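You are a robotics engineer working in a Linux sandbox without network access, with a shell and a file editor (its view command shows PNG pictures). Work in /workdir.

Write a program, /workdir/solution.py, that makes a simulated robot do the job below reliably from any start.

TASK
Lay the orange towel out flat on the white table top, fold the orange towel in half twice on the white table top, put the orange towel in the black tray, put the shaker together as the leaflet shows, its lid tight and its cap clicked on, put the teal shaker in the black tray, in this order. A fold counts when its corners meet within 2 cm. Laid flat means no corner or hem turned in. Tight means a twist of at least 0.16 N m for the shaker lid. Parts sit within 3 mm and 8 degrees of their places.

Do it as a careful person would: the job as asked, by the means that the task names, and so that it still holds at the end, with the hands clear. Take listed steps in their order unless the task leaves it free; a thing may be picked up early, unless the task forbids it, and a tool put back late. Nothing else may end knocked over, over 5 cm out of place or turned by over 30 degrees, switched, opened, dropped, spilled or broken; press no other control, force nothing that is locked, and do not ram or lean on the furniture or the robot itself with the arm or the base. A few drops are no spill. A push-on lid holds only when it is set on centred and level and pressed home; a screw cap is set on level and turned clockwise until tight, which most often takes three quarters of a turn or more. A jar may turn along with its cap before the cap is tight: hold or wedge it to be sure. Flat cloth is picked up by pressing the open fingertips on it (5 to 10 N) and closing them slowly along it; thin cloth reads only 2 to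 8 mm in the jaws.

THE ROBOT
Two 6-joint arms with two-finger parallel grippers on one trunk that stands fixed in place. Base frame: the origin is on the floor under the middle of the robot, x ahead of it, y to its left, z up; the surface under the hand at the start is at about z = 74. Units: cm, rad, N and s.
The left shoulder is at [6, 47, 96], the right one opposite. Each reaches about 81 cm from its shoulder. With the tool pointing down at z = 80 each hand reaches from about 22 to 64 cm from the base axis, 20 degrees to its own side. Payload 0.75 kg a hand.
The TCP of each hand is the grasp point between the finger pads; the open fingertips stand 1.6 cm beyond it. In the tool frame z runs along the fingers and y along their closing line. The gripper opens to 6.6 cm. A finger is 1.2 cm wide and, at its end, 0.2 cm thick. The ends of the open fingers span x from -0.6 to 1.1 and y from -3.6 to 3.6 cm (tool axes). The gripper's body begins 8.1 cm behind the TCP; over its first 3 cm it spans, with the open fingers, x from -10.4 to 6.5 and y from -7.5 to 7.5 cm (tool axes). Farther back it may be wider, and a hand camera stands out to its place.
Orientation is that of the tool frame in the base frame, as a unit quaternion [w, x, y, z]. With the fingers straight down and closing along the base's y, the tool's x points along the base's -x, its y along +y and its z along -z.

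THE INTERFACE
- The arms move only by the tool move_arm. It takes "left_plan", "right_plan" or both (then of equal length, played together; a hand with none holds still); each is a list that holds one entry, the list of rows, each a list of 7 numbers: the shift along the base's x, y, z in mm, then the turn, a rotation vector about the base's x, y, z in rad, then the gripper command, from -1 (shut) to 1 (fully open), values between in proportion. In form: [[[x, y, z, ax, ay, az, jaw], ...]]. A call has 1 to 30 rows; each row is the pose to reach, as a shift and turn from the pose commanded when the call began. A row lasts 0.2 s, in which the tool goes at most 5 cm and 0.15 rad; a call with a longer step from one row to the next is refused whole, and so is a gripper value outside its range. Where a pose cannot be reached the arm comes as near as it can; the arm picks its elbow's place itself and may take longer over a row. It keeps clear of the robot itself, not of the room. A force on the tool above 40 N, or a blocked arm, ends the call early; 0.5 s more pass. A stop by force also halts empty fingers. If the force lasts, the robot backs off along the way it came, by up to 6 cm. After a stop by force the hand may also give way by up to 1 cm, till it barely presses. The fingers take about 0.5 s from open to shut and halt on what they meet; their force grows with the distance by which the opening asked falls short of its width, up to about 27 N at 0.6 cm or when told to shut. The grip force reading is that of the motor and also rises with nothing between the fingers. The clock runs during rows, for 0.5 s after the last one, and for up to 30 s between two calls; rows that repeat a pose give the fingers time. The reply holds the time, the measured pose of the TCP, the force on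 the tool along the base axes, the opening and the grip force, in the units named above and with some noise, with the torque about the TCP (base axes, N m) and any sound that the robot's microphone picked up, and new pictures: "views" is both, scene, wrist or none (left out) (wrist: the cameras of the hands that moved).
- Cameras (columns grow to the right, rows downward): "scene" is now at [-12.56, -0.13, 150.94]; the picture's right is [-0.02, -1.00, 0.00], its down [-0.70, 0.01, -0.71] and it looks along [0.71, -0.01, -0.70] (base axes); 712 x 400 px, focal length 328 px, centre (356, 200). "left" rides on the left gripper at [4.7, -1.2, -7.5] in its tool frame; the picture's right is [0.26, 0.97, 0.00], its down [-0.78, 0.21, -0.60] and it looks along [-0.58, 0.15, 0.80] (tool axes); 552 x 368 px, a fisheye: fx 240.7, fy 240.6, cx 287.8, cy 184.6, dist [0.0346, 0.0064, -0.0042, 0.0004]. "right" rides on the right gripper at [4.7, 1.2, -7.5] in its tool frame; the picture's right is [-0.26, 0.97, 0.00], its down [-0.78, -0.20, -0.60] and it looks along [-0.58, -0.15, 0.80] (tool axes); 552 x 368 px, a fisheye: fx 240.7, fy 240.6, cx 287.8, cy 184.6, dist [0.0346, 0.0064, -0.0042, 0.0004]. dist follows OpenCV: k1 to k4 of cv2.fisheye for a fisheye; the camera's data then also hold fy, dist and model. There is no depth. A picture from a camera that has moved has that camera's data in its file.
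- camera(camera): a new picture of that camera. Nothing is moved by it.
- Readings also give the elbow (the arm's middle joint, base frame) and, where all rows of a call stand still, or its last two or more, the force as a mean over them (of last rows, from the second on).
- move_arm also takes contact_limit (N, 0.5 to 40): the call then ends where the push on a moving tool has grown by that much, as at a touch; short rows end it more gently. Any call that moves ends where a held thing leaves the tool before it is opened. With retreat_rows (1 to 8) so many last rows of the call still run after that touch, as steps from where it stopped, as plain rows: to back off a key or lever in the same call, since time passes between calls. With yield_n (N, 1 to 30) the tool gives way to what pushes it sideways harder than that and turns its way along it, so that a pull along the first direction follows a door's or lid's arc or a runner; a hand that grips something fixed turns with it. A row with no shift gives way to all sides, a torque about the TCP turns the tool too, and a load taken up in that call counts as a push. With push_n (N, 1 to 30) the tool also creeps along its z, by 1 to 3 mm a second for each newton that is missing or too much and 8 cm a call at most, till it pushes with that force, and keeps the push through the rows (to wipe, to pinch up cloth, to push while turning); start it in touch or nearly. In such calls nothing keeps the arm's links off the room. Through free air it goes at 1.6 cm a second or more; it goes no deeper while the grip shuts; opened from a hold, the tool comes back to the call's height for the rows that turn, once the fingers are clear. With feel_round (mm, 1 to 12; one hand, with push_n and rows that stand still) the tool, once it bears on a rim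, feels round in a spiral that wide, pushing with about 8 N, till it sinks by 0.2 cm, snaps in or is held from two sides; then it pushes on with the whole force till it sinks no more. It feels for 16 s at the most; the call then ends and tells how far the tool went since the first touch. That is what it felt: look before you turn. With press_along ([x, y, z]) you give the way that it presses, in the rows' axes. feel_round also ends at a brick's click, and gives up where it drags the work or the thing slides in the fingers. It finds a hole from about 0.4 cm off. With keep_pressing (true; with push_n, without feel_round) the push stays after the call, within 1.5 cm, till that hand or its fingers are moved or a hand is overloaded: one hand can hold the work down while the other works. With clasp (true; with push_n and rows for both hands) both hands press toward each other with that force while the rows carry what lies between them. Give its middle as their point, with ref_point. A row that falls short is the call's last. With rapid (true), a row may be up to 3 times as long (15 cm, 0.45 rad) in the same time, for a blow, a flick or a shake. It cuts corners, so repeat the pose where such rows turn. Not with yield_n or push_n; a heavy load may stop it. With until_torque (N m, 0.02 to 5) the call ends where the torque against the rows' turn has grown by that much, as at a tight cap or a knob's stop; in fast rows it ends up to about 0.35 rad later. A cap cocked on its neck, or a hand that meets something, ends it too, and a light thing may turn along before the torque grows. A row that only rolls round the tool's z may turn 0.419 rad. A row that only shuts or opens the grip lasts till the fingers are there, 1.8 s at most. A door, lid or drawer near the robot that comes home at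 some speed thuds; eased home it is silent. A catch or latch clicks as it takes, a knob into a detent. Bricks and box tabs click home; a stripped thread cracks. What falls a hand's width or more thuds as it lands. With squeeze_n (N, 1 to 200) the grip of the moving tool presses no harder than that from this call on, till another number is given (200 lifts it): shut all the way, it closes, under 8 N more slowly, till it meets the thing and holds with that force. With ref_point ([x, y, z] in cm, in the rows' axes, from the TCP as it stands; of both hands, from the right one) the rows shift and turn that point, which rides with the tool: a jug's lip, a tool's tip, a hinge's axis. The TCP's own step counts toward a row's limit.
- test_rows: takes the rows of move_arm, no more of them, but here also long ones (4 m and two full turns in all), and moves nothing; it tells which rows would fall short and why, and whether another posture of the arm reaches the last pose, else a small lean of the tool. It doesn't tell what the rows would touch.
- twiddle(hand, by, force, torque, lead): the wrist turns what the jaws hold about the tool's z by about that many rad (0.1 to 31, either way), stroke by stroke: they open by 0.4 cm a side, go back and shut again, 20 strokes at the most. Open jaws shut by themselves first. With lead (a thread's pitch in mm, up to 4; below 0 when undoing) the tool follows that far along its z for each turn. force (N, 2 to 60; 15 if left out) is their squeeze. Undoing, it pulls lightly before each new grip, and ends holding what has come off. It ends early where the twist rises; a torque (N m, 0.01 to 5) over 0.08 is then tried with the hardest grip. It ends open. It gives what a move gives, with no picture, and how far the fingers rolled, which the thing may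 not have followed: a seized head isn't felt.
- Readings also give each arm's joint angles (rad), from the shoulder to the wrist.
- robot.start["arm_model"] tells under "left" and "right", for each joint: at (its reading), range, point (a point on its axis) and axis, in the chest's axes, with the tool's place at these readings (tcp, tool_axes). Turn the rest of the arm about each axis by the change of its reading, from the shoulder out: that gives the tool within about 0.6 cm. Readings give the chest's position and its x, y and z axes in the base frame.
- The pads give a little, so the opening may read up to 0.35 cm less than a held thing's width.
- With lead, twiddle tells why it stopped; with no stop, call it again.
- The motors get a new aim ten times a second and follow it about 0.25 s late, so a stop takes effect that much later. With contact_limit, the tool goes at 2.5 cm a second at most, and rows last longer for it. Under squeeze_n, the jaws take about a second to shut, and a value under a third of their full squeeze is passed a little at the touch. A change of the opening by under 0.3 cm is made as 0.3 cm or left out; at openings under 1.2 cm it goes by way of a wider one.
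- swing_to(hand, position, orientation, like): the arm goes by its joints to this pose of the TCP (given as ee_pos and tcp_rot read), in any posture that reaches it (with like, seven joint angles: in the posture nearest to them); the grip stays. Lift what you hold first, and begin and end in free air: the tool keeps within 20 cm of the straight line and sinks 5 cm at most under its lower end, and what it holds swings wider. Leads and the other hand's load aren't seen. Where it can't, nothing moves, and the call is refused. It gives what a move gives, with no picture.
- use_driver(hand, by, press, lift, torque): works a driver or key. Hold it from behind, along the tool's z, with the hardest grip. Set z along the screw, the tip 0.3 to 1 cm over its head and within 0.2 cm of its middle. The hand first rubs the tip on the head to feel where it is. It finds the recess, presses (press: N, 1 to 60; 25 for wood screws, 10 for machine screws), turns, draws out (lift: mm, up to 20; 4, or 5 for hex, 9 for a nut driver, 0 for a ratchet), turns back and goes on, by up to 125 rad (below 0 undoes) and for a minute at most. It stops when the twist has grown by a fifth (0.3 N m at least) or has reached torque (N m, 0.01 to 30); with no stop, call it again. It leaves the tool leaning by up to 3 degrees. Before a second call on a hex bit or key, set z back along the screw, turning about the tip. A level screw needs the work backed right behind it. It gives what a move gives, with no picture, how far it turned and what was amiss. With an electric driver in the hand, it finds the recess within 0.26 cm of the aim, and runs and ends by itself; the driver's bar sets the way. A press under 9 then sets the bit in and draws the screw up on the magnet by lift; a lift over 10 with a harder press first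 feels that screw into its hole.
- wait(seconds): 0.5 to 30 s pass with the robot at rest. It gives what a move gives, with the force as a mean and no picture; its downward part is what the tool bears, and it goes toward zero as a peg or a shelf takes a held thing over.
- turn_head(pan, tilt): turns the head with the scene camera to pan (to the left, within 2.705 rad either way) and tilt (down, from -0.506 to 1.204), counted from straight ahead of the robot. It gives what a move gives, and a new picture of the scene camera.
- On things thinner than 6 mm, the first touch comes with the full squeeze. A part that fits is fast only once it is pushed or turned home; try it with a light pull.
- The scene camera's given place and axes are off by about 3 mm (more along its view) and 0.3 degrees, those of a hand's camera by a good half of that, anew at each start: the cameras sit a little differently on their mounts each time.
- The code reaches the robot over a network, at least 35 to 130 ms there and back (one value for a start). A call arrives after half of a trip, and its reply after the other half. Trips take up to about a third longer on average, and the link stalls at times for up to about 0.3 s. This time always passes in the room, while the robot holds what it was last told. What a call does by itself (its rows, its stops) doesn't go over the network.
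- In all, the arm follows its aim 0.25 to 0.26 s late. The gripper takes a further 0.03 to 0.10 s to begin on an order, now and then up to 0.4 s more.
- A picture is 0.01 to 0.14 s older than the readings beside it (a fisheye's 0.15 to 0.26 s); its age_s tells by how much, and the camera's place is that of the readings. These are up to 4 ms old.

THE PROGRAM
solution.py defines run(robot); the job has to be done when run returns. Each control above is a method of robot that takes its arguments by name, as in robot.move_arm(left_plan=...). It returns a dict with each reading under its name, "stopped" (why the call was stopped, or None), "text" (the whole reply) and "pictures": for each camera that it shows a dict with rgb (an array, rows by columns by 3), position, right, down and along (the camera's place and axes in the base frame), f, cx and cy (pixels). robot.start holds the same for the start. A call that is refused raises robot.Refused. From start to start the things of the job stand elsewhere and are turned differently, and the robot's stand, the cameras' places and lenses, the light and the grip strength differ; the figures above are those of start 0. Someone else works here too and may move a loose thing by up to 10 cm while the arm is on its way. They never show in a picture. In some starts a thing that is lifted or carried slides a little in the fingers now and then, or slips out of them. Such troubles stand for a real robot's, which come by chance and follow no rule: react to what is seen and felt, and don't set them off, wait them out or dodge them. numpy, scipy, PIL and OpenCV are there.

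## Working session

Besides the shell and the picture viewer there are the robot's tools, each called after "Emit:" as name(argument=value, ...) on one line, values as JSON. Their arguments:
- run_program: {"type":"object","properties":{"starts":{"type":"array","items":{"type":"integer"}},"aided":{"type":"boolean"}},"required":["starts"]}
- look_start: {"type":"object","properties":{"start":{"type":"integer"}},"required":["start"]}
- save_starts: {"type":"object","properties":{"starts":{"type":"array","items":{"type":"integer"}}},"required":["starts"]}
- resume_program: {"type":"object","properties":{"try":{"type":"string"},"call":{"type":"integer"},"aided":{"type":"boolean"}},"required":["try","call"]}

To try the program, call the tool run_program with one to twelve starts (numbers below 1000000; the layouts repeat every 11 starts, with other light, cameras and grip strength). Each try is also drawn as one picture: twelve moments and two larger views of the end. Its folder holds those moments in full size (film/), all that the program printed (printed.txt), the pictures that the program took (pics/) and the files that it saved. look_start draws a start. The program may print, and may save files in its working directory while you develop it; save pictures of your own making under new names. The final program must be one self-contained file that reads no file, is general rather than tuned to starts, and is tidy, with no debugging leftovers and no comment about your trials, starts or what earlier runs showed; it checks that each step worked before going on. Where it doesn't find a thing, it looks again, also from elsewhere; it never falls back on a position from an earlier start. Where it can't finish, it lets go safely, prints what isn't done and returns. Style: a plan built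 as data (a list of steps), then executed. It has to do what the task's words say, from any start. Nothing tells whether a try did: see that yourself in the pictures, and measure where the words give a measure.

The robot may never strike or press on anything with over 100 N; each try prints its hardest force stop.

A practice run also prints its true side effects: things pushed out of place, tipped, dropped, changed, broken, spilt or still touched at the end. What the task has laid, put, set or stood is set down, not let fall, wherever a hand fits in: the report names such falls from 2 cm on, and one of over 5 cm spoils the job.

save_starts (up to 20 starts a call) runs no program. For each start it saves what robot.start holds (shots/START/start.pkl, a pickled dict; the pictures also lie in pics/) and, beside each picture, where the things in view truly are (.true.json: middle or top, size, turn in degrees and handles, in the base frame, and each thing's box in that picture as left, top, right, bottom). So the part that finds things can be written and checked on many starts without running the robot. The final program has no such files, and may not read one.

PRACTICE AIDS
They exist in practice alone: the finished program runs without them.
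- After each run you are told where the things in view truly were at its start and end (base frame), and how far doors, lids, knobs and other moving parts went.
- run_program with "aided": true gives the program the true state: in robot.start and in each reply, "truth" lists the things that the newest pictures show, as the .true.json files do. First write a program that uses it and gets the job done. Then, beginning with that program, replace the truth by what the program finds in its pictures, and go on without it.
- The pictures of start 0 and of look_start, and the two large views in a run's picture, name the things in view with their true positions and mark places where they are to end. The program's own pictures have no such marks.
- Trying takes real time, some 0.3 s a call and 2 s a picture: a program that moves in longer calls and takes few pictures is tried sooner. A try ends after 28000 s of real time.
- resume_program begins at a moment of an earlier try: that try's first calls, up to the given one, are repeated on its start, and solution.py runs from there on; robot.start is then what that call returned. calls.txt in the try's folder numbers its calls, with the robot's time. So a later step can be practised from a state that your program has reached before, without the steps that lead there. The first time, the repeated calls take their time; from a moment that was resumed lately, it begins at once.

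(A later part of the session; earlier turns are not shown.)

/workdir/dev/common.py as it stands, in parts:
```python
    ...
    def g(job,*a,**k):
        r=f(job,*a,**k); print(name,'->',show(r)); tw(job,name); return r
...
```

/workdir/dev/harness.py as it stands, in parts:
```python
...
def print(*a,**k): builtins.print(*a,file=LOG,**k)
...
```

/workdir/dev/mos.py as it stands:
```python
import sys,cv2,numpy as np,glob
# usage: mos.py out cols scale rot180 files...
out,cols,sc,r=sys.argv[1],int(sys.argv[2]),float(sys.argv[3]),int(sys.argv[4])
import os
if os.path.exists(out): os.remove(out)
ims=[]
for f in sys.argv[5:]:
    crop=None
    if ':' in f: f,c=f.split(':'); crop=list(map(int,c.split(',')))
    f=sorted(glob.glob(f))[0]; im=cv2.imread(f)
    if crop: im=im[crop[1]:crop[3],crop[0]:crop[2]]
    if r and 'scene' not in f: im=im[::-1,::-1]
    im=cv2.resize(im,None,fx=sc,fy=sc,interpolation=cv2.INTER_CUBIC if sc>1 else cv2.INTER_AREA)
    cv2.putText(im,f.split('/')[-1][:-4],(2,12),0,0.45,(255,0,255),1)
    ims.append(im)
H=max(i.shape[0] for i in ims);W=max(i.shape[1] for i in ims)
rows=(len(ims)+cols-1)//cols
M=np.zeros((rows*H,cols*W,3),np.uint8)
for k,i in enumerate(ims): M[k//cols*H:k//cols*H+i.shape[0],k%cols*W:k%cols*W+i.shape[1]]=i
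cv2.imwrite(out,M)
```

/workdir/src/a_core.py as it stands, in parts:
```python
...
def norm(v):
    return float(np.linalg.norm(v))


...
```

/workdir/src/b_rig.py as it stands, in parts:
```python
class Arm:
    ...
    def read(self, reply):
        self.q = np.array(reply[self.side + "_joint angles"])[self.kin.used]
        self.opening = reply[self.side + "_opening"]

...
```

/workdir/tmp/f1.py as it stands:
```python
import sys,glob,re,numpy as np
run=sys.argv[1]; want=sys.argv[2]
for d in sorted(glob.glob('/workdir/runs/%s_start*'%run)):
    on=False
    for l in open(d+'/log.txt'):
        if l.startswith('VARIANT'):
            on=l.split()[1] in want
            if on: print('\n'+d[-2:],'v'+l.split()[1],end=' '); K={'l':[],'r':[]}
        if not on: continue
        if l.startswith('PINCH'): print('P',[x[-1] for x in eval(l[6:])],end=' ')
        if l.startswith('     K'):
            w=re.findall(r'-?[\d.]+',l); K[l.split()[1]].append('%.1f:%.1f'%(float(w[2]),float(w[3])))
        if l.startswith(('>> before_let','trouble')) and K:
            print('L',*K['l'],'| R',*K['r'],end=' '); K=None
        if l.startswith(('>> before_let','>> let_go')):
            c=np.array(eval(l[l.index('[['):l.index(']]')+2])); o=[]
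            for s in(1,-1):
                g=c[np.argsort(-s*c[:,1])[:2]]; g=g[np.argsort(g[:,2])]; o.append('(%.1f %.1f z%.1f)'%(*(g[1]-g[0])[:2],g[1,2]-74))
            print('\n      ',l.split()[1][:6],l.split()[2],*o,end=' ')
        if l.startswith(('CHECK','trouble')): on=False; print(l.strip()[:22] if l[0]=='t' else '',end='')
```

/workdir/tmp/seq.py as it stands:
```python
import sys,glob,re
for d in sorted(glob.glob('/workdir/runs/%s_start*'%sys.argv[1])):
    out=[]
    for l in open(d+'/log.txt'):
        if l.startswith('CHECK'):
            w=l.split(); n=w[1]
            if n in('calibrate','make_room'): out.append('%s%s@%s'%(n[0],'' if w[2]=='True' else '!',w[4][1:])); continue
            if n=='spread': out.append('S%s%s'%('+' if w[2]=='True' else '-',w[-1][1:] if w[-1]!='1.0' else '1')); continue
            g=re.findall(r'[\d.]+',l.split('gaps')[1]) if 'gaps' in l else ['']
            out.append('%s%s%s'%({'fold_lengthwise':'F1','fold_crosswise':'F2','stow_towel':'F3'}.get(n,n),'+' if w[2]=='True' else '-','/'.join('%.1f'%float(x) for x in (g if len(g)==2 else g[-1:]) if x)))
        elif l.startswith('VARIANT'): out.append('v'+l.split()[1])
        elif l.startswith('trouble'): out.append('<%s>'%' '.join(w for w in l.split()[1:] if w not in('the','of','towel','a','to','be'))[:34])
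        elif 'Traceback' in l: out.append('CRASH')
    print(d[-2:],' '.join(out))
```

View /workdir/tmp/m.png

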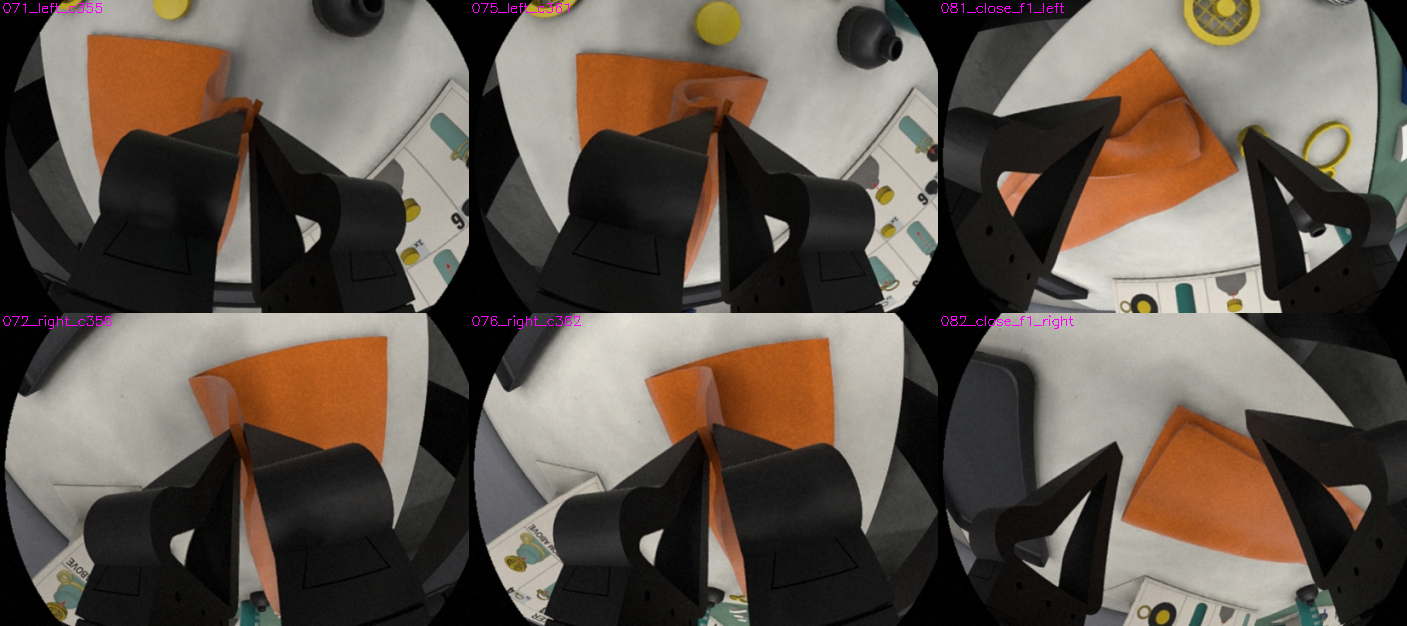

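View /workdir/tmp/m2.png

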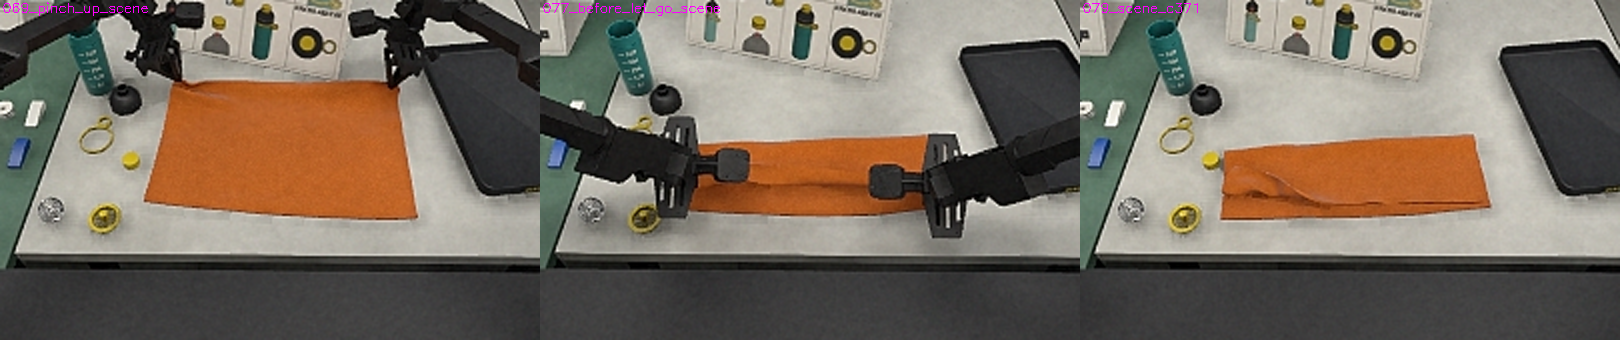

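```bash
cd /workdir; cat > tmp/f2.py <<'EOF'
import sys,glob,re,numpy as np
np.set_printoptions(precision=1,suppress=True,linewidth=200)
run=sys.argv[1]
def C(l): return np.array(eval(l[l.index('[['):l.index(']]')+2]))
def rel(c,o): return ' '.join('%s(%.1f %.1f z%.1f)'%(n,*(c[k]-c[o[0]])[:2],c[k,2]-74) for n,k in zip('BCD',o[1:]))
for d in sorted(glob.glob('/workdir/runs/%s_start*'%run)):
    on=False; L=open(d+'/log.txt').read().split('\n')
    for i,l in enumerate(L):
        if l.startswith('>> fold_lengthwise'):
            c=C(l); g=np.argsort(-c[:,1]); a=sorted(g[:2],key=lambda k:c[k,2]); b=sorted(g[2:],key=lambda k:-c[k,2]); o=a+b
            on=max(np.linalg.norm((c[a[0]]-c[a[1]])[:2]),np.linalg.norm((c[b[0]]-c[b[1]])[:2]))<3; K=[]
            if on: print('\n'+d[-2:],'B-A',(c[o[1]]-c[o[0]])[:2],'C-D',(c[o[2]]-c[o[3]])[:2],end=' ')
        if not on: continue
        if l.startswith('PINCH'):
            p=eval(l[6:])[0]
            if p[1]==1: on=False; continue
            print('P',p[1:],end=' ')
        if l.startswith('     K'): w=re.findall(r'-?[\d.]+',l); print('%.1f:%.1f'%(float(w[2]),float(w[3])),end=' ')
        if l.startswith('   tips'): print('tips',l[8:],end=' ')
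        if l.startswith(('>> before_let','>> let_go','>> pinch_up')) : print('\n      ',l.split()[1][:6],l.split()[2],'A',C(l)[o[0]],rel(C(l),o),end=' ')
        if l.startswith('   box'): print('sides',l[l.rindex('['):-2],end=' ')
        if l.startswith('trouble'): print('<%s>'%l[9:30],end=' ')
EOF
python3 tmp/f2.py 048
```

```text
22 B-A [-0.1  0.3] C-D [0.1 1.6] P (2, [38.9, -22.1], 18.0, 0, 4.8, 0.86) 
       pinch_ c532 A [30.6 17.1 74.3] B(-0.1 0.2 z0.8) C(2.7 -41.2 z5.4) D(3.7 -42.9 z4.2) 16.6:5.1 16.6:0.6 17.4:0.6 18.1:0.4 tips [39.29 -3.95 76.79] 
       before c544 A [31.4 -1.7 74.3] B(-0.1 0.3 z0.8) C(1.4 0.8 z5.2) D(1.9 -4.6 z5.2) 
       let_go c547 A [31.4 -1.7 74.3] B(-0.1 0.3 z0.8) C(0.5 2.2 z0.9) D(0.8 1.3 z2.1) sides [14.33, 22.26, 16.26, 23.32] P (4, [41.3, -3.6], 15.0, 11, 6.2, 0.74) 
       pinch_ c565 A [32.2 -0.8 74.3] B(0.2 0.3 z1.5) C(1.0 1.4 z4.4) D(0.1 0.3 z4.9) <not all layers of the> tips [41.27 -3.05 77.55] 
       before c566 A [32.2 -0.8 74.3] B(0.2 0.3 z1.5) C(1.0 1.4 z4.4) D(0.1 0.3 z4.9) 
       let_go c569 A [31.9 -0.9 74.3] B(0.1 0.3 z0.8) C(0.6 2.1 z0.7) D(0.3 1.4 z1.8) P (4, [40.0, -2.7], 15.0, 11, 6.2, 0.74) 
       pinch_ c581 A [32.8  0.3 74.3] B(0.5 0.5 z1.5) C(2.1 1.2 z1.7) D(-0.1 -1.0 z7.0) <not all layers of the> tips [39.91 -1.81 78.02] 
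       before c582 A [32.8  0.3 74.3] B(0.5 0.5 z1.5) C(2.1 1.2 z1.7) D(0.0 -1.0 z7.0) 
       let_go c585 A [32.6  0.2 74.3] B(0.1 0.4 z0.7) C(-0.2 1.9 z0.3) D(0.2 1.7 z2.0) P (4, [41.1, -2.0], 15.0, 18, 6.2, 0.9) 
       pinch_ c597 A [32.9  1.2 74.3] B(0.7 0.2 z2.1) C(1.2 1.8 z2.1) D(0.6 0.5 z5.8) tips [ 41.54 -41.04  75.96] 
       before c604 A [ 57.1 -35.5  78. ] B(-18.2 -9.1 z0.8) C(-18.5 -9.8 z0.7) D(-20.1 -11.1 z3.1) 
       let_go c607 A [ 56.8 -35.6  78.1] B(-17.5 -8.8 z0.7) C(-19.4 -10.7 z0.7) D(-19.9 -12.2 z3.1) sides [25.31, 18.77, 22.12, 19.1 ] 
23 B-A [ 2.6 -0.8] C-D [0.7 0.9] P (2, [37.6, -22.0], 18.0, 0, 4.8, 0.59) 
       pinch_ c367 A [30.8 18.1 74.5] B(2.3 -0.7 z2.3) C(2.8 -42.3 z5.2) D(3.8 -43.4 z0.3) 16.6:5.4 16.6:1.2 18.0:0.2 tips [36.06 -5.52 76.53] 
       before c377 A [29.3 -2.7 74.5] B(2.4 -0.5 z2.1) C(2.3 -3.1 z5.8) D(4.9 -6.0 z3.8) 
       let_go c380 A [29.3 -2.6 74.4] B(2.1 -0.5 z1.8) C(0.9 1.2 z2.4) D(0.2 -0.2 z3.6) sides [15.47, 21.49, 15.98, 21.83] P (4, [37.7, -5.9], 30.0, 21, 6.2, 0.87) 
       pinch_ c398 A [31.9 -1.4 76.2] B(0.4 -1.4 z4.4) C(0.2 0.5 z3.9) D(-2.0 -0.7 z6.2) tips [ 40.94 -42.67  76.74] 
       before c405 A [ 38.7 -48.2  74.8] B(-0.5 0.4 z3.8) C(-2.1 1.2 z4.4) D(-0.2 -0.9 z7.5) 
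       let_go c408 A [ 38.2 -48.6  74.7] B(-1.4 -0.4 z1.2) C(-3.1 0.1 z0.7) D(-2.6 -2.3 z2.7) sides [21.67, 16.74, 20.83, 14.59] 
29 B-A [0.1 0.5] C-D [-0.3  1.6] P (2, [37.2, -22.1], 18.0, 0, 4.8, 0.44) 
       pinch_ c666 A [29.  18.1 74.3] B(0.2 0.1 z1.2) C(3.2 -42.2 z5.7) D(3.8 -43.3 z3.0) 16.6:5.9 16.6:1.8 18.1:0.7 19.0:0.8 19.9:-0.9 19.1:-0.4 tips [35.31 -3.39 76.55] 
       before c684 A [29.2 -2.1 74.3] B(0.2 0.1 z1.2) C(1.0 2.1 z2.3) D(1.1 -0.8 z4.9) 
       let_go c687 A [29.2 -2.1 74.3] B(0.1 0.1 z0.8) C(-0.7 2.1 z0.4) D(-0.7 0.2 z2.2) sides [15.24, 22.22, 14.3 , 23.85] P (4, [36.3, -3.8], 30.0, 26, 6.2, 0.79) 
       pinch_ c705 A [30.  -1.  76.1] B(0.2 0.0 z2.7) C(0.0 1.9 z1.7) D(-1.2 -0.2 z5.2) tips [ 34.8  -42.65  76.66] 
       before c712 A [ 51.8 -33.4  74.7] B(-19.3 -7.2 z0.8) C(-22.9 -13.2 z1.4) D(-21.8 -14.8 z4.0) 
       let_go c715 A [ 51.8 -33.4  74.7] B(-19.4 -7.6 z0.7) C(-23.2 -14.2 z0.7) D(-22.2 -15.4 z1.9) 
30 B-A [0.  0.2] C-D [-0.2  1.5] P (2, [37.9, -18.7], 18.0, 0, 4.8, 0.89) 
       pinch_ c441 A [30.4 21.6 74.4] B(0.1 0.1 z1.0) C(2.8 -43.0 z4.8) D(3.8 -43.7 z2.8) 16.6:4.7 16.6:-0.1 tips [37.65 -3.03 76.49] 
       before c449 A [30.7  0.9 74.4] B(0.1 0.1 z1.0) C(1.0 -3.1 z5.3) D(2.4 -7.3 z4.2) 
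       let_go c452 A [30.6  1.  74.3] B(0.1 0.1 z0.9) C(0.5 -0.3 z1.5) D(0.9 -0.8 z2.3) sides [14.88, 21.5 , 16.28, 21.62] P (4, [38.7, -2.7], 30.0, 29, 6.2, 1.29) 
       pinch_ c470 A [32.5  1.3 76. ] B(-0.6 -0.2 z3.2) C(-0.4 -0.6 z5.3) D(-0.9 -2.2 z6.9) tips [ 34.96 -39.69  76.47] 
       before c477 A [ 30.9 -46.3  76.7] B(0.7 1.1 z6.5) C(1.4 1.6 z7.4) D(5.0 1.9 z9.1) 
       let_go c480 A [ 30.7 -48.4  75.1] B(-0.5 0.8 z2.5) C(-0.4 1.2 z2.9) D(0.3 1.3 z3.2) sides [22.71, 16.6 , 24.36, 14.93] 
31 B-A [-0.4 -0.4] C-D [-0.7  1.6] P (2, [37.8, -20.6], 18.0, 0, 4.8, 0.46) 
       pinch_ c366 A [29.3 19.  74.3] B(-0.3 -0.3 z1.3) C(3.8 -41.8 z5.1) D(5.0 -42.4 z4.1) 16.6:5.7 16.6:1.0 17.9:0.3 tips [36.02 -5.78 76.52] 
       before c376 A [29.1 -3.  74.3] B(-0.4 -0.2 z1.1) C(1.8 -0.2 z5.2) D(3.6 -2.5 z5.4) 
       let_go c379 A [29.1 -3.  74.3] B(-0.4 -0.2 z1.0) C(0.4 0.2 z3.1) D(1.8 -1.4 z4.0) sides [14.93, 22.84, 14.7 , 22.14] P (4, [37.0, -5.7], 30.0, 14, 6.2, 1.2) 
       pinch_ c397 A [31.3 -2.  76.3] B(-0.4 0.4 z3.2) C(-1.0 -1.0 z6.7) D(-0.1 -2.8 z6.5) tips [ 35.62 -40.83  76.8 ] 
       before c404 A [ 34.3 -47.1  76.6] B(-2.1 1.3 z5.6) C(-0.4 1.0 z7.1) D(0.7 1.4 z6.4) 
       let_go c407 A [ 33.6 -47.2  75.2] B(-3.0 0.0 z3.0) C(-2.4 0.2 z3.3) D(-0.5 0.6 z4.2) sides [24.19, 16.57, 23.18, 15.19] 
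```

```bash
cd /workdir
grep -n "checkpoint\|CHECK" runs/048_start30/log.txt | tail -9; grep -h "spine\|let_go\|pinch_up\|stow" runs/044*/log.txt | cut -c1-150 | tail -12
```

```text
56:== checkpoint spread call 267 t 549.3 real 765
98:CHECK spread True c390 t804 open 0.98
99:== checkpoint spread call 390 t 803.7 real 1228
116:CHECK fold_lengthwise True c425 t855 gaps [0.2  1.51]
117:== checkpoint fold_lengthwise call 425 t 855.0 real 1318
127:CHECK fold_crosswise True c456 t916 gaps [0.14 0.57 0.58 0.64 1.2  1.2 ]
128:== checkpoint fold_crosswise call 456 t 915.5 real 1450
135:CHECK stow_towel False c484 t980 gaps [0.41 0.71 0.94 0.94 1.26 1.33]
183:CHECK spread False c629 t1295 open 0.82
>> let_go c286 [[28.8, 20.5, 74.3], [31.2, -23.9, 74.3], [31.3, -22.7, 74.9], [29.1, 21.2, 74.9]] 0.52 75.5 open 3.46 3.47 sides [44.46  1.2  43.96  0
pinch_up -> True
>> pinch_up c300 [[28.7, 19.4, 74.3], [34.3, -24.4, 74.8], [32.5, -22.6, 78.3], [29.1, 19.9, 75.0]] 0.5 79.1 open 3.46 0.47 sides [44.16  2.55 42.64  
>> before_let_go c314 [[29.8, 0.9, 74.3], [30.3, 0.2, 78.3], [30.3, 1.3, 77.4], [30.1, 1.5, 75.1]] 0.27 79.5 open 3.46 0.45 sides [0.86 1.1  0.28 0.67
>> let_go c317 [[29.8, 1.1, 74.3], [29.5, 0.9, 76.3], [29.9, 2.1, 75.5], [30.1, 1.6, 74.9]] 0.27 77.6 open 3.46 4.0 sides [0.36 1.26 0.54 0.58] diag [
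pinch_up -> True
>> pinch_up c331 [[29.8, 0.3, 74.3], [29.5, 0.0, 76.4], [29.9, 1.2, 75.5], [30.1, 0.8, 74.9]] 0.25 79.8 open 3.46 0.88 sides [0.42 1.26 0.45 0.58] dia
>> before_let_go c339 [[58.6, -35.5, 74.7], [59.1, -36.2, 76.9], [60.7, -38.2, 75.7], [60.1, -36.5, 75.5]] 0.25 78.8 open 3.46 0.83 sides [0.86 2.56 1
>> let_go c342 [[58.6, -35.5, 74.7], [59.2, -36.2, 76.8], [60.7, -38.2, 75.7], [60.2, -36.5, 75.5]] 0.26 78.3 open 3.46 5.0 sides [0.92 2.5  1.77 1.89
>> stow_towel c347 [[58.6, -35.5, 74.7], [59.2, -36.2, 76.8], [60.7, -38.2, 75.7], [60.2, -36.5, 75.5]] 0.26 78.3 open 3.46 5.0 sides [0.92 2.5  1.77 
CHECK stow_towel True c347 t739 gaps [0.92 1.04 1.77 1.89 2.5  3.42]
== checkpoint stow_towel call 347 t 739.4 real 283
```

```bash
cd /workdir; R=runs/048_start; python3 dev/mos.py tmp/m.png 4 0.7 1 ${R}30/v/118_close*.png ${R}22/v/147_close*.png ${R}23/v/092_close*.png ${R}31/v/092_close*.png ${R}30/v/128_close*.png ${R}29/v/198_close*.png ${R}23/v/102_close*.png ${R}31/v/102_close*.png
```

```text
(no output)
```

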